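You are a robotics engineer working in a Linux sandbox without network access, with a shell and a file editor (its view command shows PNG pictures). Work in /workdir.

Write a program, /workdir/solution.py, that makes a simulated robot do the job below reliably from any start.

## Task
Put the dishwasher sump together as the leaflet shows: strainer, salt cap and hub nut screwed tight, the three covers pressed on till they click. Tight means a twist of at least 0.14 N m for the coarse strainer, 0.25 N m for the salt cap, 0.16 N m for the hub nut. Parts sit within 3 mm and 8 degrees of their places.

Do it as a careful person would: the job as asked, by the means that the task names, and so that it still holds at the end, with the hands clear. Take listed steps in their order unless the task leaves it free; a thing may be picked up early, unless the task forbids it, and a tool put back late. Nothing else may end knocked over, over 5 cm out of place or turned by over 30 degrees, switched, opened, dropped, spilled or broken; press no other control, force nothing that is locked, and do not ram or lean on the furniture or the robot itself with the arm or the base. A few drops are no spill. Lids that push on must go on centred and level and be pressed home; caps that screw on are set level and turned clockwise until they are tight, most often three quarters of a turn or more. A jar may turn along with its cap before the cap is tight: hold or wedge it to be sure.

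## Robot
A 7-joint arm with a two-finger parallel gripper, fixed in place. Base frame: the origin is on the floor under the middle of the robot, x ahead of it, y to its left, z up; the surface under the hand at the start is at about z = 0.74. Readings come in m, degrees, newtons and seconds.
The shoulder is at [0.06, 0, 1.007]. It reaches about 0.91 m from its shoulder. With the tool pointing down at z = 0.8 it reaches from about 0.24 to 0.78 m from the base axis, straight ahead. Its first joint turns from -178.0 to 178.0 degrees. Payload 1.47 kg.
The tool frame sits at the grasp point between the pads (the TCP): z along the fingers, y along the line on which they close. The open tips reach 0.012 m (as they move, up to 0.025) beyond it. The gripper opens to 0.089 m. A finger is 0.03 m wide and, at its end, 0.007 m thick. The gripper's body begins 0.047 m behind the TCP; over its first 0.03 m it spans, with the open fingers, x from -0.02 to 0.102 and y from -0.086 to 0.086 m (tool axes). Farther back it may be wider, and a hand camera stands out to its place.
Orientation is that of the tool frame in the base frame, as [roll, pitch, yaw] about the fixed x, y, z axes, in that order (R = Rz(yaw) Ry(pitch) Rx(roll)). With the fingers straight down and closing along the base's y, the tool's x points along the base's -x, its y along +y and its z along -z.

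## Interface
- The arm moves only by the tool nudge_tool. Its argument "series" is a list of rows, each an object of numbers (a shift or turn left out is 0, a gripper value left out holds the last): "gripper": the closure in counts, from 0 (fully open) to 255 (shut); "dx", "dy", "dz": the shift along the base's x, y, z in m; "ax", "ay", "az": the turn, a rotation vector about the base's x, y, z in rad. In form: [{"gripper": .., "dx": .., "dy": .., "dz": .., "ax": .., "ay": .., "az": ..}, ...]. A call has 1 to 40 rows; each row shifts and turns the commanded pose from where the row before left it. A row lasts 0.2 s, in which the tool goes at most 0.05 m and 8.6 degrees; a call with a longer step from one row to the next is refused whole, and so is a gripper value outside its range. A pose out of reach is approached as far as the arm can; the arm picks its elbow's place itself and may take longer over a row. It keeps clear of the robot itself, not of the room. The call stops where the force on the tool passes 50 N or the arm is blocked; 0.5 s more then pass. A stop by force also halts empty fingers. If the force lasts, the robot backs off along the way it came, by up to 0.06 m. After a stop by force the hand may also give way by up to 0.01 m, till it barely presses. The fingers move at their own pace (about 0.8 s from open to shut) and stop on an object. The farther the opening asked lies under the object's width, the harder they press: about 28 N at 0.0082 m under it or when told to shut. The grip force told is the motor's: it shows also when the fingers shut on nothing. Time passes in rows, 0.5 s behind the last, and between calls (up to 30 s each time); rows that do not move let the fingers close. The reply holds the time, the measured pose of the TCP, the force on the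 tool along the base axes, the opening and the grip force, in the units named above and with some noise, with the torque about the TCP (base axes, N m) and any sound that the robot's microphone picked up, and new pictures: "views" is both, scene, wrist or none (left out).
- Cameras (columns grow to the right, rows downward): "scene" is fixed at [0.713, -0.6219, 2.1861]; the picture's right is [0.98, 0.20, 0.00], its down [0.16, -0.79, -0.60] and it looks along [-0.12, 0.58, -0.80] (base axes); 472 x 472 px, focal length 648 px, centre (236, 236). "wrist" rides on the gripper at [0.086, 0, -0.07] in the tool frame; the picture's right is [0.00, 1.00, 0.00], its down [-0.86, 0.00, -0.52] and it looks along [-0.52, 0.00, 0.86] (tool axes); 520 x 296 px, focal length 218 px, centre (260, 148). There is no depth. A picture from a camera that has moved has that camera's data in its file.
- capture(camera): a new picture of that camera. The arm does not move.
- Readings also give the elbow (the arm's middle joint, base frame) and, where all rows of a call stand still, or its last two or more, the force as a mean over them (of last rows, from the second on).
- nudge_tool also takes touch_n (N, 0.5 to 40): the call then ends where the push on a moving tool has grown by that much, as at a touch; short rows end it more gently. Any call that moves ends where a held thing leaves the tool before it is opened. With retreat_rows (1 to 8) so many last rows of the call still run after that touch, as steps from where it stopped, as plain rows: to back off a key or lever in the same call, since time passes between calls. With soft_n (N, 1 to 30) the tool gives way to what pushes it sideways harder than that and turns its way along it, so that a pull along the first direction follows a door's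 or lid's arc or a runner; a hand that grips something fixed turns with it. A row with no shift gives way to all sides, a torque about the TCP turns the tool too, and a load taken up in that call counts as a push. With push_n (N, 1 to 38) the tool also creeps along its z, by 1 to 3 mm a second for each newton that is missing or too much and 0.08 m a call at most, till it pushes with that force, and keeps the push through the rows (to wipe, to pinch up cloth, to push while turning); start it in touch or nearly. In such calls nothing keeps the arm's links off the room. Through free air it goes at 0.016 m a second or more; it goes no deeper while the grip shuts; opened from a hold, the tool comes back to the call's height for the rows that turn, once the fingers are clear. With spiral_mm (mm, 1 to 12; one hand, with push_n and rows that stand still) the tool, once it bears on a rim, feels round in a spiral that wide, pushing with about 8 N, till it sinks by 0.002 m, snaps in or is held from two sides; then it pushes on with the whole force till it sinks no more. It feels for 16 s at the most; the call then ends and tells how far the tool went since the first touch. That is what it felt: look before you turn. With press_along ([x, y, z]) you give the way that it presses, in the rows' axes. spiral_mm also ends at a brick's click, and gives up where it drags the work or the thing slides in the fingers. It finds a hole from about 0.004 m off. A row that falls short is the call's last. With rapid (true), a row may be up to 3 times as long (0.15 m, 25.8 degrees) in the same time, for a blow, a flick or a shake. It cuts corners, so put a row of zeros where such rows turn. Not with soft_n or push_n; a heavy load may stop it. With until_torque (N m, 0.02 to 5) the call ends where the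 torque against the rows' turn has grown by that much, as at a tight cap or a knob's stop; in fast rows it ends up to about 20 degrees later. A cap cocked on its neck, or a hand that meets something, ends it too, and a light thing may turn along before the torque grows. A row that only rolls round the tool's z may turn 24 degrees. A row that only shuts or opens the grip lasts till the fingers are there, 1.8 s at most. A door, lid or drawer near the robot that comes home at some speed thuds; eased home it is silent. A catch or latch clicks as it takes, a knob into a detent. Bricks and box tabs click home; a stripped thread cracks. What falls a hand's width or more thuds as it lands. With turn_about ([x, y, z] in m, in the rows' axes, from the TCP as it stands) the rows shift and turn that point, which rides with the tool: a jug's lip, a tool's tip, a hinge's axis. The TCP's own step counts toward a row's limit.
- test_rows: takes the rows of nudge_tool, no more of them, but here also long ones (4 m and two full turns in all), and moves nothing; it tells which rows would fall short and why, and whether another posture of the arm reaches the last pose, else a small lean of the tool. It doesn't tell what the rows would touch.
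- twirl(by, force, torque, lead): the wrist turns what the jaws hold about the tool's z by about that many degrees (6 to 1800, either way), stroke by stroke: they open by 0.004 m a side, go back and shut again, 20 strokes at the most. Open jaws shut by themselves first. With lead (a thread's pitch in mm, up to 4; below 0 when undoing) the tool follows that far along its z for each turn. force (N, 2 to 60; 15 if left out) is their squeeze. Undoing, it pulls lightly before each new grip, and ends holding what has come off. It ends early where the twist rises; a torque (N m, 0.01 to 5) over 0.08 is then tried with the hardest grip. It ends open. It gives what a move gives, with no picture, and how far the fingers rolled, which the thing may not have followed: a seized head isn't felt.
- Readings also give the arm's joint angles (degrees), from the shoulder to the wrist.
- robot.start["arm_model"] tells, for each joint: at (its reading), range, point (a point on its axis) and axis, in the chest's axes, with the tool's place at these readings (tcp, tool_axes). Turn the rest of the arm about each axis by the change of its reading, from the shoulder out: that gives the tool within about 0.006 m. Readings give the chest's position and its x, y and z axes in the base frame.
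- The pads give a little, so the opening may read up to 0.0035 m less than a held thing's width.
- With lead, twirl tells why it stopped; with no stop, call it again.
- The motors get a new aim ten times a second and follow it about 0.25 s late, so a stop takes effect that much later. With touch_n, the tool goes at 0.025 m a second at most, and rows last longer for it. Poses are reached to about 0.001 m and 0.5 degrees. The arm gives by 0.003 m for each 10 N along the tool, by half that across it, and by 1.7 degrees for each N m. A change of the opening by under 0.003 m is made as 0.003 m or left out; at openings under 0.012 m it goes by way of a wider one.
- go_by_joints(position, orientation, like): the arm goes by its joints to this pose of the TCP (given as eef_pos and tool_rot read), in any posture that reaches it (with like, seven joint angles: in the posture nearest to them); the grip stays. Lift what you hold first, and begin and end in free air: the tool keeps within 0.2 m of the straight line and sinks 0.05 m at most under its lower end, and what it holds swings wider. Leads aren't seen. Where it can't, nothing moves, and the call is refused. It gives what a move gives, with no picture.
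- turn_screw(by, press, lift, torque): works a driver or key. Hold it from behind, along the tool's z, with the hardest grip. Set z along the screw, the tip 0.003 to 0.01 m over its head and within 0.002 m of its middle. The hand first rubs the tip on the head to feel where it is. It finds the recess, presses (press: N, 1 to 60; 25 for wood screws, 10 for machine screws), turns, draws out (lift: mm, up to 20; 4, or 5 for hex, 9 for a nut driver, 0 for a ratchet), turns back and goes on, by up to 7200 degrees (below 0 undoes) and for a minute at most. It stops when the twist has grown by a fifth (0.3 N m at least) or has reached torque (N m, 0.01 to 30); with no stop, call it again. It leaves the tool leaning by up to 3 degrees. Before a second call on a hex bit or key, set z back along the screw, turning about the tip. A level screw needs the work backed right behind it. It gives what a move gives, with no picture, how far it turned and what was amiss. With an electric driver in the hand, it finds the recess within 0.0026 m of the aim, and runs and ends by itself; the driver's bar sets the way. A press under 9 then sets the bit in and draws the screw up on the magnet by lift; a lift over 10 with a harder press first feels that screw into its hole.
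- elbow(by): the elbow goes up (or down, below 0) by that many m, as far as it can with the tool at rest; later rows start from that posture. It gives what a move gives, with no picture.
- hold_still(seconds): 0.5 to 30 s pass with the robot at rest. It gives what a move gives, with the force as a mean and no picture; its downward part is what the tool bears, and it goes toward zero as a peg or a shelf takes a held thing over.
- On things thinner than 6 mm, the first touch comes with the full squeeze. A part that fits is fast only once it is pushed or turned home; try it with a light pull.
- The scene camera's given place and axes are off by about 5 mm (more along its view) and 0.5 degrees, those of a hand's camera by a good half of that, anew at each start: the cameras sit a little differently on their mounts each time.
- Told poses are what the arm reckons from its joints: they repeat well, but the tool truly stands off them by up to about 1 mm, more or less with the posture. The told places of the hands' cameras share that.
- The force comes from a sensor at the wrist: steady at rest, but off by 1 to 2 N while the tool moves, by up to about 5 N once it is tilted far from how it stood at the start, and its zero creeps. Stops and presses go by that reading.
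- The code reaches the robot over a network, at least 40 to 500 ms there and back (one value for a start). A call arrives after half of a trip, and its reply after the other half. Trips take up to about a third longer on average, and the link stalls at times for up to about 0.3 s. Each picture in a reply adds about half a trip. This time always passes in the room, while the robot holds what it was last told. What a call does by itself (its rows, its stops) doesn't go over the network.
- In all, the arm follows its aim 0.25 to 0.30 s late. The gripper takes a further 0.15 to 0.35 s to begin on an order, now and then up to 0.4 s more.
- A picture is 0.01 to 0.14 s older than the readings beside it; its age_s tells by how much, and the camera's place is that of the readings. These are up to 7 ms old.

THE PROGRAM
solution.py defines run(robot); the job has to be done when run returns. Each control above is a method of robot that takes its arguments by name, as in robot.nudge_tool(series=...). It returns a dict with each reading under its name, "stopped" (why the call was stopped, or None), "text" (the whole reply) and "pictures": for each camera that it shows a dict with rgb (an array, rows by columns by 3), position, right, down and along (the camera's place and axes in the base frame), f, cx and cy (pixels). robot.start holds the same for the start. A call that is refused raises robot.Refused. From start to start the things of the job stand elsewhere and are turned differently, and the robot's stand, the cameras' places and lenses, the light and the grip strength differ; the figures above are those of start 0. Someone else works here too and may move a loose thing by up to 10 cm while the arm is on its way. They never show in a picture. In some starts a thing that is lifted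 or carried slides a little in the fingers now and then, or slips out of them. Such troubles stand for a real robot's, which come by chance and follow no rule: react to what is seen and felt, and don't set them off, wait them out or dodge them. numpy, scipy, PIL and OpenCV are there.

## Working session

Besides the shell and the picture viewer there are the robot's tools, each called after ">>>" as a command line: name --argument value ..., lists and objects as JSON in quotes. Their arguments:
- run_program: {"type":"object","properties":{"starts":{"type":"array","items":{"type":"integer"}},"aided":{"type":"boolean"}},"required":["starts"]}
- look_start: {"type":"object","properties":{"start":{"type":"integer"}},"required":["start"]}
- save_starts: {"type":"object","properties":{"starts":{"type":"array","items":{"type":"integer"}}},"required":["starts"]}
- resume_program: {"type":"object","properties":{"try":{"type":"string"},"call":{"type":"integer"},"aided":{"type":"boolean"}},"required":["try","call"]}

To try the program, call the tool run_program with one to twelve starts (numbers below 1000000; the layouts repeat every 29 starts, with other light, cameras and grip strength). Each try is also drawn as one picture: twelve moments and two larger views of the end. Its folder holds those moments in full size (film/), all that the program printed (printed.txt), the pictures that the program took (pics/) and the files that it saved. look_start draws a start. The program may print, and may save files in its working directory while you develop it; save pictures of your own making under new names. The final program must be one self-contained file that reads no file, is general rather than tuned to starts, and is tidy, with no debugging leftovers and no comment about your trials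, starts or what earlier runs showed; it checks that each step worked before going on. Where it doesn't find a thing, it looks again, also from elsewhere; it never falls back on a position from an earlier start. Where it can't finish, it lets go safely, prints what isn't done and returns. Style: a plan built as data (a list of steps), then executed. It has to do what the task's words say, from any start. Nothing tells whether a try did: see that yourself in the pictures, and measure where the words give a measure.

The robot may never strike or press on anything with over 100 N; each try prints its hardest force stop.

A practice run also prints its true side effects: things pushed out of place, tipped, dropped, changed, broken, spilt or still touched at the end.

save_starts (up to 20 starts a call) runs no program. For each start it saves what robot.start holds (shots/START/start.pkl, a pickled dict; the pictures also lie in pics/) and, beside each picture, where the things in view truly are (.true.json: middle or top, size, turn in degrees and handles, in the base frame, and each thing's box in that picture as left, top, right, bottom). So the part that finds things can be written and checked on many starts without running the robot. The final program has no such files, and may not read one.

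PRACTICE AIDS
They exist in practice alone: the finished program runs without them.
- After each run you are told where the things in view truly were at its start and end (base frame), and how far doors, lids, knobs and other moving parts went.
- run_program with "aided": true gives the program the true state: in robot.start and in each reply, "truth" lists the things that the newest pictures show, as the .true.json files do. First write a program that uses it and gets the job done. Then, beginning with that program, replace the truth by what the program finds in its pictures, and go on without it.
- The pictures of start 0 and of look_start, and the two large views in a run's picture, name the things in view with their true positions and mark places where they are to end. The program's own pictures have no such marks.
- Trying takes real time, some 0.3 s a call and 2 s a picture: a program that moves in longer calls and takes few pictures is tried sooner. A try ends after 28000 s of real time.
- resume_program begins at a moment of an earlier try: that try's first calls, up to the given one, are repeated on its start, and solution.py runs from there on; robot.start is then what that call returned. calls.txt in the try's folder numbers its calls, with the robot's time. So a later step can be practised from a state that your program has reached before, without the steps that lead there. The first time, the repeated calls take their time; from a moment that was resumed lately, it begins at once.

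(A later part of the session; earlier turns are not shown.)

```bash
cd /workdir && cat src/a_head.py src/b_shapes.py src/c_parts.py
```

```text
"""Assembles the dishwasher sump in the order of its leaflet.

The hand camera is calibrated on the sump, and each part is found by fitting its outline to the
pictures. It is then gripped, measured in the hand, set in by touch, fastened and checked.
Lengths are in m and angles in degrees; tables of shapes are in mm.
"""
from dataclasses import dataclass, field, replace
from functools import cache

import cv2
import numpy as np
from scipy import ndimage
from scipy.spatial import ConvexHull
from scipy.spatial.transform import Rotation

MM = 0.001
TABLE = 0.74
X, Y, Z = np.eye(3)


class Setback(Exception):
    """A step did not work out, and may be tried again."""


class Stuck(Exception):
    """The job cannot be finished."""


# ------------------------------------------------------------------ geometry

def unit(v):
    return v / np.maximum(np.linalg.norm(v, axis=-1, keepdims=True), 1e-12)


def spin(vector):
    """The rotation matrix of a rotation vector in rad."""
    return cv2.Rodrigues(np.asarray(vector, float))[0]


def turn(axis, degrees):
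    return spin(np.radians(degrees) * np.asarray(axis, float))


def rotation_vector(matrix):
    return Rotation.from_matrix(matrix).as_rotvec()


def angle_between(a, b):
    return float(np.degrees(np.arccos(np.clip(unit(a) @ unit(b), -1, 1))))


def swing(a, b):
    """The shortest rotation that takes direction a to direction b."""
    axis = np.cross(a, b)
    if np.linalg.norm(axis) < 1e-9:
        axis = np.cross(a, X if abs(a[0]) < 0.9 else Y)
    return turn(unit(axis), angle_between(a, b))


def heading(v):
    return float(np.degrees(np.arctan2(v[1], v[0])))


def wrap(degrees):
    return (degrees + 180) % 360 - 180


def grid(*axes):
    return np.stack(np.meshgrid(*axes, indexing="ij"), -1).reshape(-1, len(axes))


def span(half, step):
    return step * np.arange(-round(half / step), round(half / step) + 1)


def flat_grid(half, step):
    return grid(span(half, step), span(half, step), [0.0])


@dataclass
class Pose:
    """A frame: its origin and its axes as columns."""
    p: np.ndarray
    R: np.ndarray = field(default_factory=lambda: np.eye(3))

    def __matmul__(self, other):
        return Pose(self.out(other.p), self.R @ other.R)

    def out(self, points):
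        return np.asarray(points) @ self.R.T + self.p

    def into(self, points):
        return (np.asarray(points) - self.p) @ self.R

    def inverse(self):
        return Pose(-self.p @ self.R, self.R.T)

    def shifted(self, shift):
        return Pose(self.p + shift, self.R)

    @property
    def axis(self):
        return self.R[:, 2]

    @property
    def tilt(self):
        return angle_between(self.axis, Z)


def twist_between(a, b):
    """The angle by which two poses differ."""
    return float(np.degrees(np.linalg.norm(rotation_vector(a.R @ b.R.T))))


def tool_axes(yaw, lean=0.0):
    """Fingers down with the camera towards yaw; lean swings the fingertips that way."""
    return turn(Z, yaw) @ turn(Y, -lean) @ np.diag([1.0, -1.0, -1.0])


# ------------------------------------------------------------------ shapes
# A shape gives, in its own frame, its distance to points and the edges that an eye sees of it:
# rows of point, tangent, weight and polarity (1: brighter inside a ring, -1: outside, 0: unknown).

def edge_rows(points, tangents, weight=1.0, polarity=0.0):
    n = len(points)
    return np.column_stack([points, np.broadcast_to(tangents, (n, 3)), np.full(n, weight), np.full(n, polarity)])


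def ring_edges(radius, z, weight=1.0, polarity=0.0, centre=(0, 0), pitch=2.5 * MM):
    a = np.linspace(0, 2 * np.pi, max(12, int(2 * np.pi * radius / pitch)), endpoint=False)
    c, s, zero = np.cos(a), np.sin(a), np.zeros_like(a)
    points = np.column_stack([centre[0] + radius * c, centre[1] + radius * s, zero + z])
    return edge_rows(points, np.column_stack([-s, c, zero]), weight, polarity)


def line_edges(a, b, weight=1.0, polarity=0.0, pitch=2.5 * MM):
    a, b = np.asarray(a, float), np.asarray(b, float)
    n = max(1, int(np.linalg.norm(b - a) / pitch))
    return edge_rows(a + (np.arange(n)[:, None] + 0.5) / n * (b - a), unit(b - a), weight, polarity)


def outline_edges(corners, weight=1.0, polarity=0.0, pitch=2.5 * MM):
    return np.vstack([line_edges(a, b, weight, polarity, pitch) for a, b in zip(corners, np.roll(corners, -1, 0))])


def rectangle(half_x, half_y, z):
    return np.array([[-half_x, -half_y, z], [half_x, -half_y, z], [half_x, half_y, z], [-half_x, half_y, z]])


def box_distance(points, low, high):
    d = np.maximum(np.asarray(low) - points, points - np.asarray(high))
    return np.linalg.norm(np.maximum(d, 0), axis=-1) + np.minimum(d.max(-1), 0)


class Lathe:
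    """A body of revolution about z. Its profile runs from the foot, round the outside, to the top.
    A chamfer at the top is given as its outer radius, its inner radius and its height."""
    CELL, PAD = 0.25 * MM, 40 * MM
    least_tilt = 9

    def __init__(self, profile, rings=(), skin_from=0, vanes=None, chamfer=None):
        self.profile, self.chamfer = np.array(profile, float) * MM, chamfer
        self.radius, self.height = self.profile.max(0)
        self.middle, self.foot = Z * self.height / 2, self.profile[self.profile[:, 1] == 0, 0].max()
        self.hub, self.thin, self.extent = self, bool(self.height < 6 * MM), np.hypot(self.radius, self.height / 2)
        rims = np.vstack([self.profile, np.reshape(vanes or (), (-1, 2)) * MM])
        self.hull = np.vstack([ring_edges(r, z, pitch=4 * MM)[:, :3] for r, z in rims if r > 0.4 * self.radius or not z])
        self.rings = np.vstack([ring_edges(r * MM, z * MM, *more) for r, z, *more in rings] or [np.zeros((0, 8))])
        size = np.array([self.height + 2 * self.PAD, 2 * (self.radius + self.PAD)]) / self.CELL
        solid = np.zeros(size.astype(int), np.uint8)
        for side in (1, -1):
            corners = (self.profile * [side, 1] + [self.radius + self.PAD, self.PAD]) / self.CELL
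            cv2.fillPoly(solid, [corners.round().astype(np.int32)], 1)
        self.field = (cv2.distanceTransform(1 - solid, cv2.DIST_L2, 5) - cv2.distanceTransform(solid, cv2.DIST_L2, 5)) * self.CELL
        inside = np.random.default_rng(0).uniform([-self.radius, -self.radius, skin_from * MM], [self.radius, self.radius, self.height], (1500, 3))
        self.skin = inside[Lathe.distance(self, inside) < -1.2 * MM][:20]

    def distance(self, points):
        r, z = np.hypot(points[..., 0], points[..., 1]), points[..., 2]
        row = np.clip((z + self.PAD) / self.CELL + 0.5, 0, self.field.shape[0] - 1).astype(int)
        column = np.minimum((r + self.radius + self.PAD) / self.CELL + 0.5, self.field.shape[1] - 1).astype(int)
        return np.maximum(self.field[row, column], np.maximum(r - self.radius, np.abs(z - self.height / 2) - self.height / 2))

    def limbs(self, eye):
        """The lines along which the flanks turn away from the eye."""
        lines = [np.zeros((0, 8))]
        for (r0, z0), (r1, z1) in zip(self.profile, self.profile[1:]):
            if z1 - z0 < 5 * MM:
                continue
            cosine = (r0 + (r1 - r0) / (z1 - z0) * (eye[2] - z0)) / max(np.hypot(eye[0], eye[1]), 1e-9)
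            if abs(cosine) < 1:
                for side in (1, -1):
                    a = np.arctan2(eye[1], eye[0]) + side * np.arccos(cosine)
                    out = np.array([np.cos(a), np.sin(a), 0])
                    lines.append(line_edges(r0 * out + z0 * Z, r1 * out + z1 * Z))
        return np.vstack(lines)

    def in_sight(self, points, eye):
        steps = np.array([1.5, 3, 5, 7.5, 10, 13, 16, 20, 24, 28, 33, 38, 44, 50])[:, None, None] * MM
        return self.distance(points + steps * unit(eye - points)).min(0) > -0.55 * MM

    def brow(self, eye):
        """The chamfer's lower edge where that makes the outline, and its upper edge elsewhere."""
        outer, inner, drop = np.multiply(self.chamfer, MM)
        rows = ring_edges(inner, self.height - 0.1 * MM)
        out, way = unit(rows[:, :3] * [1, 1, 0]), eye - rows[:, :3]
        inward = -(way * out).sum(1)
        outline = (inward > -0.1 * way[:, 2]) & (inward < (outer - inner) / drop * way[:, 2])
        rows[outline, :3] += (outer - inner) * out[outline] - drop * Z
        return rows

    def edges(self, eye):
        rows = np.vstack([self.rings, self.limbs(eye)] + ([self.brow(eye)] if self.chamfer else []))
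        return rows[self.in_sight(rows[:, :3], eye)]

    def topples(self):
        """The tilts, other than upright, at which it can lie."""
        outline = np.vstack([self.profile, self.profile * [-1, 1]])
        outline = outline[ConvexHull(outline).vertices]
        sides = np.roll(outline, -1, 0) - outline
        most = 180 if len(self.profile) > 4 else 90
        return [tilt for side in sides if np.linalg.norm(side) > 12 * MM and 45 < (tilt := heading(side) % 360) <= most]


class Ball(Lathe):
    least_tilt = 180

    def __init__(self, radius):
        super().__init__([(radius * np.sin(a), radius * (1 - np.cos(a))) for a in np.linspace(0, np.pi, 13)])

    def edges(self, eye):
        away = np.linalg.norm(eye - self.middle)
        rows = ring_edges(self.radius * np.sqrt(1 - (self.radius / away) ** 2), self.radius ** 2 / away, pitch=1.5 * MM)
        R = swing(Z, unit(eye - self.middle))
        return np.column_stack([rows[:, :3] @ R.T + self.middle, rows[:, 3:6] @ R.T, rows[:, 6:]])


class Winged(Lathe):
    """A hub with two tapered wings along x; a wing is (root x, half width, tip x, half width, bottom, top)."""
    least_tilt = 2.5

    def __init__(self, profile, rings, wing):
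        super().__init__(profile, rings)
        self.wing = x0, w0, x1, w1, bottom, top = np.array(wing, float) * MM
        lines = [line_edges([i * x0, j * w0, top], [i * x1, j * w1, top], pitch=5 * MM) for i in (1, -1) for j in (1, -1)]
        for i in (1, -1):
            tip = ring_edges(w1, top, centre=(i * x1, 0))
            lines.append(tip[i * tip[:, 0] > x1])
        self.outline, self.hub, self.extent = np.vstack(lines), Lathe(profile, rings), x1 + w1
        self.hull = np.vstack([self.hull, self.outline[:, :3], self.outline[:, :3] - Z * (top - bottom)])
        self.skin = grid(np.linspace(x0, x1, 5), [-5 * MM, 5 * MM], [top])
        self.skin = np.vstack([self.skin, self.skin * [-1, 1, 1]])

    def distance(self, points):
        x0, w0, x1, w1, bottom, top = self.wing
        x = np.abs(points[..., 0])
        flat = np.hypot(x - np.clip(x, x0, x1), points[..., 1]) - np.interp(x, [x0, x1], [w0, w1])
        wing = np.maximum(flat, np.maximum(bottom - points[..., 2], points[..., 2] - top))
        return np.minimum(super().distance(points), np.maximum(wing, 0.6 * x0 - x))

    def edges(self, eye):
        return np.vstack([super().edges(eye), self.outline])


class Board:
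    """A parts board with its knobs, each (x, y, radius, height): a nest for the ball, or pegs for the rings."""
    HALF, THICK = (0.12, 0.14), 0.012
    NEST, PEGS = [(-80, -95, 12, 5)], [(-75.4, -95, 26, 9), (-75.4, -95, 21, 12), (7.7, -95, 12, 9), (7.7, 0, 9.5, 9)]

    def __init__(self, knobs=()):
        self.knobs = np.reshape(knobs, (-1, 4)) * MM

    def distance(self, points):
        d = box_distance(points, [-self.HALF[0], -self.HALF[1], -0.02], [*self.HALF, self.THICK])
        for x, y, radius, height in self.knobs:
            d = np.minimum(d, np.maximum(np.hypot(points[..., 0] - x, points[..., 1] - y) - radius, points[..., 2] - self.THICK - height))
        return d

    def edges(self, eye):
        return outline_edges(rectangle(*self.HALF, self.THICK), pitch=10 * MM)


class Leaflet:
    """A card that leans back on its stand; the origin is in the middle of its lower edge."""
    HALF, DEPTH, HEIGHT, LEAN = 0.21, 0.193, 0.265, 28.0

    def distance(self, points):
        face = turn(X, -self.LEAN) @ -Y
        return np.maximum(box_distance(points, [-self.HALF, 0, 0], [self.HALF, self.DEPTH, self.HEIGHT]), points @ face)

    def edges(self, eye):
        top = np.array([0, np.tan(np.radians(self.LEAN)), 1]) * self.HEIGHT
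        corners = np.array([-self.HALF * X, self.HALF * X, self.HALF * X + top, -self.HALF * X + top])
        return outline_edges(corners, polarity=1, pitch=10 * MM)


class Sump:
    """The plate with its collars and its tower; the origin is on the table under its middle."""
    HALF, PLATE, BEVEL = (0.15, 0.105), 0.038, 0.0072
    SEATS = {"filter": (-100, -50), "pump": (0, -58), "salt": (100, -50), "valve": (-100, 60), "float": (100, 60), "tower": (0, 35)}
    COLLARS = {"filter": (28.5, 26, 13), "pump": (23.8, 21.5, 6), "salt": (21.5, 18.7, 15.2), "valve": (13.2, 10.7, 8), "float": (21.9, 19.7, 6)}
    PINS = {"pump": 21, "float": 30}
    TOWER = [(0, 0), (20, 0), (15, 63.5), (8, 63.5), (8, 88), (6, 94), (5, 104), (0, 104)]

    def __init__(self):
        self.caps = {}
        self.posts = [(name, Lathe([(i, 0), (o, 0), (o, h), (i, h)])) for name, (o, i, h) in self.COLLARS.items()]
        self.posts += [(name, Lathe([(0, 0), (3, 0), (3, h), (0, h)])) for name, h in self.PINS.items()]
        self.posts.append(("tower", Lathe(self.TOWER)))

    def seat(self, name):
        return np.array([*self.SEATS[name], 0]) * MM + Z * self.PLATE

    def distance(self, points):
        d = box_distance(points, [-self.HALF[0], -self.HALF[1], 0], [*self.HALF, self.PLATE])
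        near = d < 0.15
        close = points[near]
        d[near] = np.min([d[near]] + [post.distance(close - self.seat(name)) for name, post in self.posts], 0)
        return d

    def edges(self, eye):
        """Where the plate's round edges turn out of sight, the rims of the open collars, and the caps that are fast on the others."""
        rows = []
        for out in (X, Y, -X, -Y):
            along = np.cross(Z, out) * (self.HALF[bool(out[0])] - 0.012)
            centre = out * (self.HALF[bool(out[1])] - self.BEVEL) + Z * (self.PLATE - self.BEVEL)
            normal = unit(out * (eye - centre)[2] - Z * ((eye - centre) @ out))
            if normal[2] > -0.03:
                brink = centre + normal * (self.BEVEL - 0.4 * MM)
                rows.append(line_edges(brink - along, brink + along, 0.7, pitch=6 * MM))
        for name, (outer, inner, height) in self.COLLARS.items():
            if name in self.caps:
                shape, foot = self.caps[name]
                rows.append(shape.edges(eye - foot) + [*foot, 0, 0, 0, 0, 0])
            else:
                x, y, z = self.seat(name) + Z * height * MM
                rows += [ring_edges(outer * MM, z, 1, 1, (x, y), 4 * MM), ring_edges(inner * MM, z, 1, -1, (x, y), 4 * MM)]
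        return np.vstack(rows)


# ------------------------------------------------------------------ the parts

@dataclass(frozen=True)
class Paint:
    """A range of colours: from a pale to a rich tint, each as (warm, green), and of brightness against the sump's."""
    pale: tuple
    rich: tuple
    spread: float
    darkest: float = 0.15
    brightest: float = 9.0

    def likeness(self, colour):
        along, tint = np.float32(self.rich) - np.float32(self.pale), colour[..., 1:] - np.float32(self.pale)
        off = tint - np.clip(tint @ along / (along @ along), 0, 1)[..., None] * along
        bright = np.minimum(colour[..., 0] / self.darkest, self.brightest / colour[..., 0])
        return np.exp(-(off[..., 0] ** 2 + off[..., 1] ** 2) / self.spread ** 2) * np.clip(4 * bright - 3, 0, 1)


@dataclass(eq=False)
class Part:
    """Its bands are where the fingers may take it, as (half width, from z, to z) and, off its axis, x. Sunk is what shows of it on its seat."""
    name: str
    shape: Lathe
    paint: Paint
    bands: list
    soft: bool = False
    sunk: Lathe = None


def tube(outer, inner, height):
    rings = [(outer - 0.2, height), (outer, 0.5, 0.6), (inner, height - 0.2), (inner, 0.6, 0.4)]
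    return Lathe([(inner, 0), (outer, 0), (outer, height), (inner, height)], rings)


def cap(radius, height):
    return Lathe([(0, 0), (radius, 0), (radius, height), (0, height)], [(radius - 0.25, 0.6, 0.6)], chamfer=(radius - 0.1, radius - 1.45, 1.4))


WOOD = Paint((0.42, 0), (0.7, 0), 0.05, 0.5)
IMPELLER = Part("pump impeller",
                Lathe([(4.4, 0), (20, 0), (20, 2.7), (8.4, 2.7), (8.4, 24), (4.4, 24)],
                      [(19.5, 0.5, 0.5), (19.9, 2.7, 0.6), (8.4, 24, 2), (4.9, 23.6, 3)], vanes=(19.5, 13)),
                Paint((0.04, 0), (0.28, 0), 0.04, 0.55), [(8.4, 13, 24)])
FLOAT = Part("flood float", tube(17.8, 4.3, 22), Paint((0.95, -0.02), (1.9, -0.04), 0.12), [(18, 0, 22)])
BALL = Part("valve ball", Ball(10), Paint((0.75, 0.17), (1.8, 0.41), 0.09), [(10, 9, 11)])
PUMP_COVER = Part("pump cover", cap(28.5, 31), Paint((0, 0), (0.4, 0), 0.07, 0.05, 0.8), [(28.5, 0, 31)])
DOME = Part("float dome", Lathe([(0, 0), (26.4, 0), (26.4, 40), (0, 40)], [(25.9, 38.7), (25.5, 0.6, 0.4)], skin_from=36), Paint((0, 0.033), (0.19, -0.001), 0.018, 0.8), [(26.5, 8, 40)])
VALVE_CAP = Part("valve cap", cap(18, 28), Paint((0.55, -0.3), (1.4, -0.78), 0.14), [(18, 0, 28)])
SEAL = Part("salt cap seal", tube(28, 22.3, 4), Paint((0, 0), (0.7, 0), 0.08, 0.05, 0.7), [], soft=True)
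MESH = Part("mesh filter", tube(25, 21.9, 38), Paint((0, 0), (0.27, 0), 0.05, 0.25, 1.5), [(25, 8, 38)])
SALT_CAP = Part("salt cap", cap(28, 22), Paint((-0.02, 0.18), (-0.04, 0.6), 0.11), [(28, 0, 22)])
STRAINER = Part("coarse strainer",
                Lathe([(0, 0), (20.5, 0), (20.5, 38), (25, 38), (25, 42), (16.7, 42), (16.7, 56), (0, 56)],
                      [(20.4, 0.3), (16, 0), (24.9, 38, 0.6), (24.8, 41.7), (14.4, 55.8), (16.7, 42, 0.3)]),
                Paint((-0.22, 0.19), (-0.9, 0.72), 0.14, 0.05), [(16.7, 42, 56), (20.5, 0, 38)],
                sunk=Lathe([(0, 0), (25, 0), (25, 42), (16.7, 42), (16.7, 56), (0, 56)], [(24.8, 41.7), (14.4, 55.8), (16.7, 42, 0.3)], skin_from=38))
BEARING = Part("bearing ring", tube(19, 9, 5), Paint((0, 0), (0.2, 0), 0.04, 1.6), [(19, 0, 5)])
SPRAY_ARM = Part("spray arm", Winged([(9, 0), (22, 0), (22, 18), (9, 18)], [(21.9, 17.8, 0.6), (9, 17.9, 2)], (22, 16.3, 118, 10, 6, 15.5)),
                 Paint((-0.04, 0), (0.035, 0), 0.025, 0.9), [(22, 0, 18), (15.2, 6, 15.5, 53), (15.2, 6, 15.5, -53)])
WASHER = Part("thrust washer", tube(14.8, 9, 3), Paint((0.7, 0.11), (2.1, 0.4), 0.07), [(15, 0, 3)])
NUT = Part("hub nut", cap(18, 20), Paint((-0.3, 0.04), (-1.0, 0.12), 0.11), [(18, 0, 20)])
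#DEV PARTS = [IMPELLER, FLOAT, BALL, PUMP_COVER, DOME, VALVE_CAP, SEAL, MESH, SALT_CAP, STRAINER, BEARING, SPRAY_ARM, WASHER, NUT]
```

```bash
cd /workdir && cat src/d_vision.py src/e_arm.py
```

```text
# ------------------------------------------------------------------ pictures

def tip_reach(opening):
    """How far the fingertips stand beyond the TCP: they swing on links 55 mm long."""
    return np.sqrt(0.055 ** 2 - (opening / 2 - 0.009) ** 2) - 0.030


def finger_blocks(opening):
    """The corners of four convex blocks that hold the fingers and their links, in the tool frame."""
    tip, blocks = tip_reach(opening), []
    for side in (1, -1):
        for rows in (((0, 0, 7, 15), (-14, 0, 10.5, 15), (-45, 0, 14, 15)), ((-42, 0, 16, 15), (-55, 0, 23, 16), (-85, -10, 30, 16))):
            blocks.append(np.array([[i * half * MM, side * (opening / 2 + y * MM), tip + z * MM]
                                    for z, inner, outer, half in rows for y in (inner, outer) for i in (1, -1)]))
    return blocks


@dataclass
class Optics:
    """What is learnt about a camera: its true seat in its told frame, and how it shows the sump's grey."""
    seat: Pose = field(default_factory=lambda: Pose(np.zeros(3)))
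    grey: np.ndarray = field(default_factory=lambda: np.full(3, 75.0))


class View:
    """A picture with its camera."""
    OPPONENT = np.array([[1 / 3, 1 / 3, 1 / 3], [0.799, 0.122, -0.921], [-0.602, 0.993, -0.391]], np.float32)

    def __init__(self, picture, optics, tool=None, opening=None):
        self.optics, self.tool = optics, tool
        self.told = Pose(np.array(picture["position"], float), np.column_stack([picture[k] for k in ("right", "down", "along")]))
        self.f, self.centre = picture["f"], np.array([picture["cx"], picture["cy"]]) - 0.5
        self.picture = picture["rgb"]
        balanced = ((self.rgb + 2) / (optics.grey + 2)).astype(np.float32)
        self.signal = balanced @ self.OPPONENT.T * np.float32([1, 1.2, 2])
        self.colour = np.dstack([self.signal[..., 0], np.log(cv2.GaussianBlur(balanced, (0, 0), 0.7)) @ self.OPPONENT[1:].T]).astype(np.float16)
        self.open = np.zeros(balanced.shape[:2], np.uint8)
        self.open[3:-3, 3:-3] = 1
        self.maps, self.seated = {}, (None, None)
        if tool is not None:
            for block in finger_blocks(opening):
                self.cover(tool.out(block))

    @property
    def rgb(self):
        return cv2.GaussianBlur(np.asarray(self.picture, np.float32), (0, 0), 0.6)

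    @property
    def camera(self):
        if self.seated[0] is not self.optics.seat:
            self.seated = self.optics.seat, self.told @ self.optics.seat
        return self.seated[1]

    def pixels(self, local):
        return local[..., :2] / np.maximum(local[..., 2:], 0.01) * self.f + self.centre

    def project(self, points):
        return self.pixels(self.camera.into(points))

    def cover(self, points):
        """Rules out the part of the picture that the convex hull of these points hides."""
        hull = cv2.convexHull(self.project(points).round().astype(np.int32))
        cv2.fillConvexPoly(self.open, hull, 0)
        cv2.polylines(self.open, [hull], True, 0, 7)
        self.maps = {}

    def look_up(self, image, uv):
        column = np.clip(uv[..., 0] + 0.5, 0, image.shape[1] - 1).astype(np.intp)
        return image[np.clip(uv[..., 1] + 0.5, 0, image.shape[0] - 1).astype(np.intp), column]

    def shows(self, points):
        return self.look_up(self.open, self.project(points)) > 0

    def kept(self, key, make):
        """The map of this key, 0 where out of sight; only the last few are kept."""
        found = self.maps.pop(key) if key in self.maps else (make() * self.open[..., None]).astype(np.float16)
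        self.maps = dict([*self.maps.items(), (key, found)][-6:])
        return found

    def grain(self, blur):
        """Per pixel: cosine and sine of twice the edge's direction, times how distinct the edge is; and 1."""
        def make():
            soft = cv2.GaussianBlur(self.signal, (0, 0), 0.6)
            gy, gx = np.gradient(soft, axis=(0, 1)) / (soft[..., :1] + 0.27)
            power = (gx * gx + gy * gy).sum(2) + 0.014 ** 2
            maps = np.dstack([(gx * gx - gy * gy).sum(2) / power, (2 * gx * gy).sum(2) / power, np.ones_like(power)])
            return cv2.GaussianBlur(maps, (0, 0), blur) if blur else maps

        return self.kept(blur, make)

    def likeness(self, paint):
        """Per pixel: how well its colour suits the paint; and 1."""
        return self.kept(paint, lambda: np.dstack([paint.likeness(np.float32(self.colour)), self.open]))

    def trace(self, shape, pose):
        """The shape's edges here: points in the camera's frame, normals in the picture, weights and polarities."""
        camera = self.camera
        rows = shape.edges(pose.into(camera.p))
        local = camera.into(pose.out(rows[:, :3]))
        along = self.pixels(local + 1e-4 * rows[:, 3:6] @ (camera.R.T @ pose.R).T) - self.pixels(local)
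        return local, unit(along[:, ::-1] * [-1, 1]), rows[:, 6], rows[:, 7]

    def nearest_edges(self, uv, normals, polarity, reach):
        """For each point, the distance along its normal to the likeliest edge, and that edge's contrast."""
        t = span(reach + 1, 0.5)
        at = (uv[:, None] + t[:, None] * normals[:, None]).astype(np.float32)
        line = cv2.remap(self.signal, at[..., 0], at[..., 1], cv2.INTER_CUBIC, borderMode=cv2.BORDER_REPLICATE)
        change, t = line[:, 2:] - line[:, :-2], t[1:-1]
        slope = np.where(polarity[:, None] == 0, np.linalg.norm(change, axis=2), -polarity[:, None] * change[..., 0])
        before, here, after = slope[:, :-2], slope[:, 1:-1], slope[:, 2:]
        contrast = np.where((here >= before) & (here > after), np.maximum(here, 0), 0) / (line[..., 0].mean(1)[:, None] + 0.27)
        best = np.argmax(np.sqrt(contrast) * np.exp(-(t[1:-1] / reach) ** 2), 1)
        pick = np.arange(len(uv)), best
        finer = 0.5 * (before[pick] - after[pick]) / np.minimum(before[pick] - 2 * here[pick] + after[pick], -1e-6)
        return t[1:-1][best] + 0.5 * np.clip(finer, -1, 1), contrast[pick]


def facing(views, point, most):
    """The views that show the point best."""
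    near = [view for view in views if view.camera.into(point)[2] > 0.03 and view.shows(point + 0.02 * grid([-1, 1], [-1, 1], [0])).sum() > 1]
    return sorted(near, key=lambda view: np.linalg.norm(view.camera.p - point))[:most]


def match(views, shape, pose, shifts, play=0.0):
    """How well the shape's edges show in the views (up to 1), for each shift of its pose, give or take play."""
    total, seen, whole = np.zeros(len(shifts)), np.zeros(len(shifts)), 1e-9
    for view in views:
        local, normals, weight, _ = view.trace(shape, pose)
        if len(local):
            local, (nx, ny), weight = (a[..., ::1 + len(local) // 64] for a in (local.T, normals.T, weight))
            blur = min(4, round(2 * play * view.f / max(local[2].mean(), 0.05)) / 2)
            found = view.look_up(view.grain(blur), view.pixels(np.float32(local.T) + np.float32(shifts @ view.camera.R)[:, None]))
            total += (found[..., 0] @ (weight * (nx * nx - ny * ny)) + found[..., 1] @ (weight * 2 * nx * ny)) * np.sqrt(1 + (blur / 2.5) ** 2)
            seen += found[..., 2] @ weight
            whole = max(whole, weight.sum())
    return total / np.maximum(seen, 0.8 * np.clip(len(views), 1, 2) * whole)


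def tinted(views, paint, points, shifts):
    """The share of the points that show the paint in the views, for each shift of them."""
    found = np.zeros((len(shifts), 2))
    for view in views:
        camera = view.camera
        uv = view.pixels(np.float32(camera.into(points)) + np.float32(shifts @ camera.R)[:, None])
        found += view.look_up(view.likeness(paint), uv).mean(1, dtype=np.float32)
    return found[:, 0] / np.maximum(found[:, 1], 0.5)


def search(views, shape, poses, shifts, play=0.0):
    """The best shift of each pose, as (match, pose), the best first."""
    found = []
    for pose in poses:
        score = match(views, shape, pose, shifts, play)
        found.append((float(score.max()), pose.shifted(shifts[score.argmax()])))
    return sorted(found, key=lambda item: -item[0])


def edge_equations(view, shape, pose, pivot, reach):
    """Offsets to the picture's edges in pixels, their weights, and how they change as the shape
    shifts and turns about the pivot (base axes) or the camera does (its own axes)."""
    local, normals, weight, polarity = view.trace(shape, pose)
    keep = view.look_up(view.open, view.pixels(local)) > 0
    if not keep.any():
        return np.zeros(0), np.zeros(0), np.zeros((0, 12))
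    local, normals, weight, polarity = local[keep], normals[keep], weight[keep], polarity[keep]
    offset, contrast = view.nearest_edges(view.pixels(local), normals, polarity, reach)
    slope = view.f / local[:, 2:] * np.column_stack([normals, -(normals * local[:, :2]).sum(1) / local[:, 2]])
    camera = view.camera
    pull = slope @ camera.R.T
    rows = np.hstack([pull, np.cross(camera.out(local) - pivot, pull), -slope, -np.cross(local, slope)])
    return offset, weight * contrast ** 2 / (contrast ** 2 + 0.025 ** 2), rows


def fit(views, shape, start, leeway, axes=np.eye(3), reaches=(4, 3, 2, 2, 1.5, 1.5), optics=None):
    """Moves the shape from its start onto the pictures' edges. The leeway is how far it may be off, in
    mm along and degrees about the given axes. With optics, the camera's seat is fitted as well."""
    sigma = np.concatenate([np.multiply(leeway[:3], MM), np.radians(leeway[3:]), [3 * MM] * 3, np.radians([0.4] * 3)])
    n = 12 if optics else 6
    frame = np.kron(np.eye(4), axes)
    frame[6:, 6:] = np.eye(6)
    middle = getattr(shape, "middle", np.zeros(3))
    pose, state = start, np.zeros(12)
    if optics:
        state[6:] = np.concatenate([optics.seat.p, rotation_vector(optics.seat.R)])
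    for reach in reaches if views else ():
        offset, weight, rows = (np.concatenate(a) for a in zip(*(edge_equations(v, shape, pose, pose.out(middle), reach) for v in views)))
        rows, step, stiffness = (rows @ frame)[:, :n], np.zeros(n), 1 / np.maximum(sigma[:n], 1e-7) ** 2
        for _ in range(4):
            w = weight / (1 + ((offset - rows @ step) / (0.3 * reach)) ** 2)
            step = np.linalg.solve((rows.T * w) @ rows + np.diag(stiffness), (rows.T * w) @ offset - stiffness * state[:n])
        state[:n] += step
        R = spin(axes @ state[3:6]) @ start.R
        pose = Pose(start.out(middle) + axes @ state[:3] - R @ middle, R)
        if optics:
            optics.seat = Pose(state[6:9].copy(), spin(state[9:]))
    return pose


def agreement(views, shape, pose, least=0.5):
    """The share of the shape's edges that lie on an edge in the views; it suffers if less than the least is in sight."""
    hits, seen, whole = 0.0, 0.0, 1e-9
    for view in views:
        local, normals, weight, polarity = view.trace(shape, pose)
        uv = view.pixels(local)
        if len(uv):
            offset, contrast = view.nearest_edges(uv, normals, polarity, 2)
            grain = view.look_up(view.grain(0), uv + offset[:, None] * normals)
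            nx, ny = normals.T
            aligned = grain[:, 0] * (nx * nx - ny * ny) + grain[:, 1] * 2 * nx * ny
            hits += weight @ (np.exp(-(offset / 1.1) ** 2) * (contrast > 0) * np.clip(1.3 * aligned, 0, 1))
            seen += weight @ grain[:, 2]
            whole = max(whole, weight.sum())
    return hits / max(seen, least * whole)


# ------------------------------------------------------------------ the arm

class Chain:
    """The arm's joints, from the model that the robot gives of itself."""

    def __init__(self, start):
        model = start["arm_model"]
        chest = Pose(np.array(start["chest position"], float), np.array(start["chest axes"], float).T)
        self.rest, self.points, self.axes = np.array(model["at"]), chest.out(model["point"]), unit(np.array(model["axis"]) @ chest.R.T)
        self.tool = told_pose(start)
        self.limits = np.array(model["range"], float).T + np.outer([1, -1], [5, 5, 25, 5, 25, 8, 25])
        self.shoulder, elbow, wrist = self.points[[1, 3, 5]]
        self.stretch = np.linalg.norm(elbow - self.shoulder) + np.linalg.norm(wrist - elbow)
        behind = self.tool.into(wrist)
        self.wrist_back, self.wrist_side = -behind[2], np.hypot(behind[0], behind[1])

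    def bearing(self, point):
        return heading(point - self.shoulder)

    def outward(self, points):
        return unit((points - self.shoulder) * [1, 1, 0])

    def radius(self, points):
        return np.linalg.norm((points - self.shoulder)[..., :2], axis=-1)

    def slack(self, p, z):
        """How much farther the arm could stretch or fold with the TCP at p and the fingers along z; below 0 is out of reach."""
        out = self.outward(p - self.wrist_back * z)
        wrist = p - self.wrist_back * z - self.wrist_side * unit(out - (out * z).sum(-1, keepdims=True) * z)
        away = np.linalg.norm(wrist - self.shoulder, axis=-1)
        return np.minimum(self.stretch - 0.006 - away, np.minimum(away - 0.17, self.radius(wrist) - 0.14))

    def within_reach(self, pose):
        """The pose, drawn in or pushed out till the arm reaches it with ease."""
        out, shifts = self.outward(pose.p), span(0.3, 0.005)
        fine = self.slack(pose.p + shifts[:, None] * out, pose.axis) > 0.004
        fine &= self.radius(pose.p) + shifts > 0.25
        return pose.shifted(out * shifts[np.argmin(np.abs(shifts) + ~fine)])

    def forward(self, angles):
        """The tool's pose, and each joint's place and axis."""
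        moved, points, axes = Pose(np.zeros(3)), [], []
        for point, axis, change in zip(self.points, self.axes, angles - self.rest):
            points.append(moved.out(point))
            axes.append(moved.R @ axis)
            R = turn(axis, change)
            moved = moved @ Pose(point - R @ point, R)
        return moved @ self.tool, np.array(points), np.array(axes)

    def roll(self, p, R):
        """The last joint's angle in the plain posture, roughly."""
        x, z = R[..., 0], R[..., 2]
        level, out = x + x[..., 2:] / np.maximum(1 - z[..., 2:], 1e-6) * (z - Z), self.outward(p - self.wrist_back * z)
        return wrap(np.degrees(np.arctan2(out[..., 1], out[..., 0]) - np.arctan2(level[..., 1], level[..., 0])))

    def solve(self, pose, angles=None, plain=True):
        """Joint angles for the pose, or None: in the plain posture with the elbow up, or else next to the given ones."""
        in_plane = 6 * (angles is None)
        if angles is None:
            angles = np.array([self.bearing(pose.p - self.wrist_back * pose.axis), 15, 0, 100, 0, 70, self.roll(pose.p, pose.R)])
        for k in range(60):
            tool, points, axes = self.forward(angles)
            error = np.concatenate([pose.p - tool.p, 0.2 * rotation_vector(pose.R @ tool.R.T)])
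            if k >= 25 * plain and np.linalg.norm(error) < 0.3 * MM:
                return angles
            J = np.vstack([np.cross(axes, tool.p - points).T, 0.2 * axes.T]) * ([0, 1, 0, 1, 0, 1, 0] if k < in_plane else 1)
            pull = -np.radians(angles) * [0, 0, 0.3, 0, 0.06, 0, 0.02] * (plain and k < 20)
            step = pull + J.T @ np.linalg.solve(J @ J.T + 5e-5 * np.eye(6), error - J @ pull)
            angles = np.clip(angles + np.degrees(step) / max(1, np.abs(step).max() / 0.3), *self.limits)
        return None

    def spheres(self, angles):
        """Balls (x, y, z, radius) that hold the forearm and the wrist."""
        _, points, _ = self.forward(angles)
        centres = [points[3] + (points[5] - points[3]) * t for t in (0.5, 0.7, 0.85, 1)] + [(points[5] + points[6]) / 2]
        return np.column_stack([centres, np.full(5, 0.055)])


def told_pose(reply):
    return Pose(np.array(reply["eef_pos"], float), Rotation.from_euler("xyz", reply["tool_rot"], degrees=True).as_matrix())


def straight(start, end, step):
    turned = rotation_vector(end.R @ start.R.T)
    n = int(max(1, np.ceil(np.linalg.norm(end.p - start.p) / step), np.ceil(np.degrees(np.linalg.norm(turned)) / 7.5)))
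    return [Pose(start.p + (end.p - start.p) * k / n, spin(turned * k / n) @ start.R) for k in range(1, n + 1)]


class Arm:
    """The robot's controls, in terms of poses of the tool."""
    FULL = 0.0888
    EYE = np.array([0.087, 0, -0.071])
    GAZE = unit(np.array([-0.517, 0, 0.856]))

    def __init__(self, robot):
        self.robot, self.chain, self.optics = robot, Chain(robot.start), Optics()
        self.sounds = []
        self.note(robot.start)
        self.aim, self.asked = self.pose, self.opening

    def note(self, reply):
        self.reply, self.pose, self.joints = reply, told_pose(reply), np.array(reply["joint angles"], float)
        self.force = np.array(reply.get("mean force", reply["contact_force"]), float)
        self.opening, self.grip, self.stopped = reply["gripper_width"], reply["grasp_force"], reply["stopped"]
        self.sounds += [reply["heard"]] if reply.get("heard") else []

    @property
    def holds_something(self):
        return self.asked == 0 and self.opening > 5 * MM and self.grip > 8

    def view(self, camera="wrist"):
        """The picture that came with the last reply, or else a new one."""
        if camera not in self.reply.get("pictures", {}):
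            self.send([{}], self.aim, views=camera)
        picture = self.reply["pictures"][camera]
        return View(picture, self.optics, self.pose, self.opening) if camera == "wrist" else View(picture, Optics())

    def send(self, rows, goal, **options):
        """Runs the rows, and tells whether they led to the goal."""
        self.note(self.robot.nudge_tool(series=rows, **options))
        give = 4 * MM + 0.9 * MM * np.linalg.norm(self.force)
        there = np.linalg.norm(self.pose.p - goal.p) < give and twist_between(self.pose, goal) < 3 and not self.stopped
        self.aim = goal if there and "push_n" not in options else self.pose
        return there

    def follow(self, poses, opening=None, step=0.045, look=False, **options):
        """Goes through the poses in straight lines, and tells whether it got to the last one."""
        path = [self.aim]
        for pose in poses:
            path += straight(path[-1], pose, step)
        rows = [dict(zip(("dx", "dy", "dz", "ax", "ay", "az"), map(float, [*(b.p - a.p), *rotation_vector(b.R @ a.R.T)])))
                for a, b in zip(path, path[1:])]
        if opening is not None and opening != self.asked:
            rows[0]["gripper"] = self.counts(opening)
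        while len(rows) > 38:
            if not self.send(rows[:38], path[38], **options):
                return False
            rows, path = rows[38:], path[38:]
        return self.send(rows + [{}, {}], path[-1], **options, **({"views": "wrist"} if look else {}))

    def swing(self, pose, angles):
        """Goes to the pose by the joints, in stages if need be, and tells whether it got there."""
        orientation = Rotation.from_matrix(pose.R).as_euler("xyz", degrees=True).tolist()
        try:
            self.note(self.robot.go_by_joints(position=pose.p.tolist(), orientation=orientation, like=angles.tolist()))
        except self.robot.Refused:
            half = (self.joints + angles) / 2
            return np.abs(angles - half).max() > 12 and self.swing(self.chain.forward(half)[0], half) and self.swing(pose, angles)
        self.aim = self.pose if self.stopped else pose
        return not self.stopped

    def counts(self, opening):
        self.asked = opening
        return int(np.clip(round((0.0893 - opening) / 0.00035), 0, 255))

    def fingers(self, opening, look=False):
        self.send([{"gripper": self.counts(opening)}, {}, {}], self.aim, **({"views": "wrist"} if look else {}))

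    def shift(self, way, **options):
        return self.follow([self.aim.shifted(way)], **options)

    def twirl(self, **options):
        self.note(self.robot.twirl(**options))
        self.aim, self.asked = self.pose, self.opening

    def unwind(self):
        """Turns the hand back and raises the elbow, after twirling has wound the arm up."""
        self.follow([self.aim @ Pose(np.zeros(3), turn(Z, -0.8 * self.joints[6]))])
        self.note(self.robot.elbow(by=0.3))
        self.aim = self.pose

    def gazing(self, point, distance, yaw, lean=0.0, raised=0.0):
        """A pose from which the hand camera sees the point at this distance, raised degrees above the picture's middle."""
        R = tool_axes(yaw, lean)
        return self.chain.within_reach(Pose(point - R @ (self.EYE + distance * turn(Y, raised) @ self.GAZE), R))
```

```bash
cd /workdir && cat src/f_bench.py src/g_world.py
```

```text
# ------------------------------------------------------------------ finding the furniture

def rectangles_in(inside, around, half, step):
    """Where a map of likeness shows a rectangle, as (score, row, column, yaw), the best first."""
    size = 2 * round(0.24 / step) + 1
    scores = []
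    for yaw in range(0, 180, 5):
        d = (np.abs(flat_grid(0.24, step) @ turn(Z, yaw))[:, :2] - half).max(1).reshape(size, size)
        core, rim = (m / m.sum() for m in (d < 0, (d > 0.005) & (d < 0.04)))
        scores.append(cv2.filter2D(inside, -1, core - rim) + cv2.filter2D(around, -1, rim))
    best, yaws = np.max(scores, 0), 5 * np.argmax(scores, 0)
    peaks = np.argwhere(best == ndimage.maximum_filter(best, round(0.2 / step)))
    return sorted(((best[i, j], i, j, yaws[i, j]) for i, j in peaks), reverse=True)


def plate_guesses(view, chain):
    """Places where the scene picture shows a grey plate of the sump's size, the likeliest first."""
    points = flat_grid(0.9, 0.01).reshape(181, 181, 3) + [*chain.shoulder[:2], TABLE + Sump.PLATE]
    light = view.rgb.mean(2) + 4
    tint = np.log(view.rgb + 4) - np.log(light)[..., None]
    colourful = np.linalg.norm(tint - np.median(tint[light > np.percentile(light, 60)], 0), axis=2)
    light /= np.percentile(light, 75)
    grey = np.interp(colourful, [0.23, 0.33], [1, 0]) * np.interp(light, [0.25, 0.35, 0.7, 0.85], [0, 1, 1, 0])
    grey, pale = (view.look_up(m * view.open, view.project(points)) for m in (grey, np.interp(light, [0.65, 0.85], [0, 0.3])))
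    found = [points[i, j] for score, i, j, _ in rectangles_in(grey, pale, Sump.HALF, 0.01) if score > 0.25]
    return [point for point in found if 0.35 < chain.radius(point) < 0.75][:3]


def sump_in(view, sump, near):
    """The sump's pose in a picture from above, or None."""
    poses = [Pose(np.array([near[0], near[1], TABLE]), turn(Z, yaw)) for yaw in range(0, 360, 4)]
    rough = search([view], sump, poses, flat_grid(0.15, 0.005), play=2 * MM)
    fits = [fit([view], sump, pose, (10, 10, 3, 0, 0, 4)) for _, pose in rough[:10]]
    best = max(fits, key=lambda pose: agreement([view], sump, pose))
    return best if agreement([view], sump, best) > 0.5 else None


def board_merit(views, board, pose):
    """How well the board's edges show, with wood inside them and none outside."""
    inside, outside = (tinted(views, WOOD, pose.out(outline_edges(rectangle(*np.add(Board.HALF, more), Board.THICK), pitch=10 * MM)[:, :3]), np.zeros((1, 3)))[0]
                       for more in (-6 * MM, 12 * MM))
    return agreement(views, board, pose) + inside - outside


def board_near(views, board, rough):
    poses = [rough @ Pose(np.zeros(3), turn(Z, yaw)) for yaw in span(8, 1)]
    found = [pose for half in (0.01, 0.03) for _, pose in search(views, board, poses, flat_grid(half, 0.002), 1.5 * MM)[:3]]
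    return max((fit(views, board, pose, (4, 4, 0, 0, 0, 2), reaches=(3, 2, 2, 1.5)) for pose in found), key=lambda pose: board_merit(views, board, pose))


def boards_in(views, sump_pose):
    """The two boards, as (Board, pose); the one with the pegs is on the right."""
    points = flat_grid(0.8, 0.008) + [*sump_pose.p[:2], TABLE + Board.THICK]
    wood = tinted(views, WOOD, np.zeros((1, 3)), points).reshape(201, 201)
    boards = []
    for score, i, j, yaw in rectangles_in(wood, 0 * wood, Board.HALF, 0.008)[:2]:
        if score > 0.3:
            middle, yaw = points[201 * i + j] - Z * Board.THICK, yaw + 180 * (turn(Z, yaw)[:, 0] @ sump_pose.R[:, 0] < 0)
            board = Board(Board.PEGS if sump_pose.into(middle)[0] > 0 else Board.NEST)
            boards.append((board, board_near(views, board, Pose(middle, turn(Z, yaw)))))
    return boards


def leaflet_in(views, sump_pose):
    """The pose of the leaflet, which stands behind the sump."""
    poses = [sump_pose @ Pose(0.2 * Y, turn(Z, yaw)) for yaw in span(12, 1.5)]
    rough = search(views, Leaflet(), poses, flat_grid(0.07, 0.004), 2 * MM)
    fits = [fit(views, Leaflet(), pose, (8, 8, 2, 1, 0, 2)) for _, pose in rough[:4]]
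    return max(fits, key=lambda pose: agreement(views, Leaflet(), pose))

# ------------------------------------------------------------------ what is where

class Bench:
    """The things on the table, as far as they are known."""
    PEG, ASLANT = 0.009, 18

    def __init__(self, sump, sump_pose=None, boards=(), leaflet=None):
        self.sump, self.sump_pose, self.boards, self.leaflet = sump, sump_pose, boards, leaflet
        self.poses, self.misses = {}, []

    def seat(self, name):
        return self.sump_pose @ Pose(self.sump.seat(name))

    def is_at_a_seat(self, pose):
        return pose.tilt < 9 and any(np.hypot(*self.seat(name).into(pose.p)[:2]) < 4 * MM for name in Sump.SEATS)

    def off_peg(self, pose):
        """The level way from the seal's peg to the pose."""
        ways = [(pose.p - place.out([*Board.PEGS[0][:2], 0] * np.array(MM))) * [1, 1, 0] for board, place in self.boards if len(board.knobs) > 1]
        return ways[0] if ways else X

    def is_round_peg(self, pose):
        at_its_height = abs(pose.p[2] - TABLE - Board.THICK - self.PEG) < 2 * MM
        return pose.tilt < 12 and np.linalg.norm(self.off_peg(pose)) < (0.04 if at_its_height else 0.012)

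    def showing(self, part, pose):
        return part.sunk if part.sunk and self.is_at_a_seat(pose) else part.shape

    def to_surfaces(self, points):
        """How far the points are from the table, the boards and the sump."""
        d = np.minimum(points[..., 2] - TABLE, self.sump.distance(self.sump_pose.into(points)))
        for board, pose in self.boards:
            d = np.minimum(d, board.distance(pose.into(points)))
        return d

    def to_things(self, points, but=None):
        """How far the points are from the leaflet and from all parts but one."""
        d = Leaflet().distance(self.leaflet.into(points)) - 3 * MM
        low, high = points.reshape(-1, 3).min(0), points.reshape(-1, 3).max(0)
        for part, pose in self.poses.items():
            if part is not but and box_distance(pose.out(part.shape.middle), low, high) < part.shape.extent + 0.08:
                d = np.minimum(d, part.shape.distance(pose.into(points)))
        return d

    def room(self, balls, but=None):
        """The least gap between the balls (x, y, z, radius) and anything."""
        return (np.minimum(self.to_surfaces(balls[..., :3]), self.to_things(balls[..., :3], but)) - balls[..., 3]).min(-1)

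    def off_board(self, points):
        """The level way from the nearest board to each point."""
        ways = []
        for _, board in self.boards:
            local = board.into(points) * [1, 1, 0]
            ways.append((local - np.clip(local, [-Board.HALF[0], -Board.HALF[1], 0], [*Board.HALF, 0])) @ board.R.T)
        return np.take_along_axis(np.array(ways), np.linalg.norm(ways, axis=-1).argmin(0)[None, ..., None], 0)[0]

    def on_plate(self, points):
        return (np.abs(self.sump_pose.into(points)[..., :2]) < Sump.HALF).all(-1)

    def is_on_table(self, points):
        return self.sump_pose.into(points)[..., 1] > -0.2

    def ground(self, points):
        return TABLE + np.maximum(Board.THICK * (np.abs(self.off_board(points)).sum(-1) == 0), Sump.PLATE * self.on_plate(points))

    def standing(self, shape, points):
        """How the shape stands with its foot over each point: flat, or propped on a board's edge. Gives the
        foot's place and the tilt as a rotation vector."""
        way = self.off_board(points)
        gap, tilt = np.linalg.norm(way, axis=1), 0.3
        for _ in range(3):
            tilt = np.arcsin(Board.THICK / np.maximum(shape.foot + gap / np.cos(tilt), 1.4 * Board.THICK))
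        tilt *= (gap > 0) & (gap < shape.foot - MM) & ~self.on_plate(points)
        return np.column_stack([points[:, :2], self.ground(points) + shape.foot * np.sin(tilt)]), np.cross(Z, unit(way)) * tilt[:, None]

    def settled(self, shape, pose):
        """The pose, raised or lowered till the shape rests on the table or a board."""
        hull = pose.out(shape.hull)
        return pose.shifted(Z * (self.ground(hull) - hull[:, 2]).max())

    def free_spots(self, part):
        """Places on the boards where the part can be put down, each with how far it is from the next thing."""
        spots = np.vstack([pose.out(flat_grid(0.12, 0.02) + Z * Board.THICK) for _, pose in self.boards])
        rim = spots[:, None] + np.vstack([ring_edges(share * (part.shape.hub.extent + 0.008), 0.006)[:, :3] for share in (0.5, 1)])
        level = (self.to_surfaces(rim) > 0.0055).all(1) & (self.ground(rim) == TABLE + Board.THICK).all(1)
        room = self.to_things(rim, part).min(1)
        return spots[level & (room > 0.005)], room[level & (room > 0.005)]

    def merit(self, part, views, pose, expected=False):
        """How well the part in this pose explains the views, from 0 to 1. A glint may take the colour
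        from a part, so where it is expected it need only look other than bare wood."""
        shape = self.showing(part, pose)
        tint, wood = (tinted(views, paint, pose.out(shape.skin), np.zeros((1, 3)))[0] for paint in (part.paint, WOOD))
        return agreement(views, shape, pose) * np.sqrt(min(1.0, max(tint / 0.7, expected * (1 - 2 * wood))))

    def has_room(self, part, pose):
        hull = pose.out(part.shape.hull)
        return self.to_surfaces(hull).min() > -MM and self.to_things(hull, part).min() > 4 * MM

    def clashes(self, part, pose):
        """Whether the part would stand in the wall of a collar."""
        return (self.sump.distance(self.sump_pose.into(pose.out(part.shape.hull) + MM * Z)) < -0.3 * MM).mean() > 0.03

    def refined(self, part, views, pose, expected=False):
        """The resting pose near this one that fits the views best, as (merit, pose)."""
        shape, views = self.showing(part, pose), facing(views, pose.out(part.shape.middle), 5)
        if expected and self.is_at_a_seat(pose):
            pose = fit(views, shape, pose, (2, 2, 1, 3, 3, 5))
            return self.merit(part, views, pose, expected), pose
        free = fit(views, shape, pose, (5, 5, 3, 7, 7, 5))
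        middle, level = free.out(shape.middle), swing(free.axis, Z) @ free.R
        floors = [TABLE, TABLE + Board.THICK, TABLE + Sump.PLATE] + [TABLE + Board.THICK + self.PEG] * shape.thin
        poses = [fit(views, shape, Pose(np.array([*middle[:2], floor]), level), (5, 5, 0.2, 0, 0, 5), reaches=(3, 2, 1.5, 1.5))
                 for floor in floors if free.tilt < max(9, shape.least_tilt) and abs(middle[2] - shape.middle[2] - floor) < 5.5 * MM]
        found = [(self.merit(part, views, flat, expected), flat) for flat in poses]
        if free.tilt > shape.least_tilt or not found:
            afloat = abs(self.settled(shape, free).p[2] - free.p[2]) > 6 * MM
            found.append((self.merit(part, views, free, expected) - 0.03 - 0.1 * afloat, free))
        merit, pose = max(found, key=lambda item: item[0])
        if part.soft and 12 <= pose.tilt < 25 and np.linalg.norm(self.off_peg(pose)) < 0.03:
            pose = self.settled(shape, Pose(pose.p, turn(unit(np.cross(Z, pose.axis)), self.ASLANT - pose.tilt) @ pose.R))
        return merit, pose

    def spots(self, part, views, points, step):
        """Rough poses of the part standing over the points, the likeliest first."""
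        shape = part.shape
        feet, tilts = self.standing(shape, points)
        if shape.thin:
            pegs = feet[feet[:, 2] == TABLE + Board.THICK] + Z * self.PEG
            feet, tilts = np.vstack([feet, pegs]), np.vstack([tilts, 0 * pegs])
        free = self.to_things(feet + shape.middle, part) > min(0.5 * shape.radius, shape.height)
        feet, tilts = feet[free], tilts[free]
        _, group = np.unique(np.column_stack([np.floor(feet[:, :2] / 0.06), self.on_plate(feet), np.round(tilts / 0.17)]), axis=0, return_inverse=True)
        found = []
        for k in range(group.max(initial=-1) + 1):
            pose = Pose(feet[group == k].mean(0), spin(tilts[group == k].mean(0)))
            shifts, near = feet[group == k] - pose.p, facing(views, pose.p, 4)
            tint = tinted(near, part.paint, pose.out(shape.hub.skin), shifts)
            if tint.max() > 0.25:
                shifts, tint = shifts[tint > 0.25], np.minimum(tint[tint > 0.25], 0.7)
                score = match(near, shape.hub, pose, shifts, step / 3) + 0.6 * tint
                found.append((score.max(), pose.shifted(shifts[score.argmax()])))
        best = []
        for _, pose in sorted(found, key=lambda item: -item[0]):
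            if all(np.linalg.norm(pose.p - other.p) > 8 * MM for other in best):
                best.append(pose)
        return best

    def other_ways(self, part, views, pose, step):
        """Rough poses of the part at this spot that are not plain standing: turned, leaning or toppled."""
        shape, views = part.shape, facing(views, pose.p, 4)
        if shape.hub is not shape:
            poses = [Pose(pose.p, turn(Z, yaw) @ turn(Y, slope) @ turn(X, roll)) for yaw in range(0, 180, 3) for slope, roll in ((0, 0), (6, 0), (-6, 0))]
            return [pose for _, pose in search(views, shape, poses, grid(span(0.004, 0.002), span(0.004, 0.002), span(0.004, 0.004)), step / 3)[:3]]
        middle, found = pose.out(shape.middle), []
        for tilt in shape.topples() + [self.ASLANT] * (shape.least_tilt < self.ASLANT):
            turns = [turn(Z, yaw) @ turn(Y, tilt) for yaw in range(0, 360 if tilt < 180 else 1, 12)]
            poses = [self.settled(shape, Pose(middle - R @ shape.middle, R)) for R in turns]
            found += search(views, shape, poses, grid(span(0.021, step), span(0.021, step), np.array([-0.008, -0.004, 0]) + 0.004 * (tilt < 45)), step / 3)[:2]
        return [pose for _, pose in found]

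    def locate(self, part, views, points, step):
        """The part's likeliest pose over the points, as (merit, pose)."""
        spots = self.spots(part, views, points, step)
        found = [self.refined(part, views, pose) for pose in spots[:6] if part.shape.hub is part.shape]
        for spot in spots[:6 if part.shape.hub is not part.shape else 2]:
            if all(merit < 0.8 for merit, _ in found):
                found += [(merit - 0.05, pose) for merit, pose in (self.refined(part, views, way) for way in self.other_ways(part, views, spot, step))]
        misses = [place for missed, place in self.misses if missed is part]
        found = [(merit - 0.25 * self.clashes(part, pose) - 0.15 * sum(np.linalg.norm(pose.p - place) < 0.012 for place in misses), pose) for merit, pose in found]
        return max(found, key=lambda item: item[0], default=(0.0, None))

    def carry(self, old, new, half):
        """Notes that the parts on a plate of this size have gone along with it."""
        self.poses.update({part: new @ old.inverse() @ pose for part, pose in self.poses.items() if (np.abs(old.into(pose.p)[:2]) < half).all()})

    def move_sump(self, pose):
        self.carry(self.sump_pose, pose, Sump.HALF)
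        self.sump_pose = pose

    def follow_boards(self, views):
        """Notes where the views show a board to have been pushed to."""
        for k, (board, old) in enumerate(self.boards):
            near = [view for view in views if view.shows(old.out(board.edges(old.p)[:, :3])).mean() > 0.5]
            if near:
                pose = board_near(near, board, old)
                #DEV trace('board', board_merit(near, board, old), board_merit(near, board, pose), (pose.p - old.p) * 1000, twist_between(pose, old))
                if board_merit(near, board, pose) > board_merit(near, board, old) + 0.1 + np.linalg.norm(pose.p - old.p) / 0.1:
                    self.carry(old, pose, Board.HALF)
                    self.boards[k] = board, pose
```

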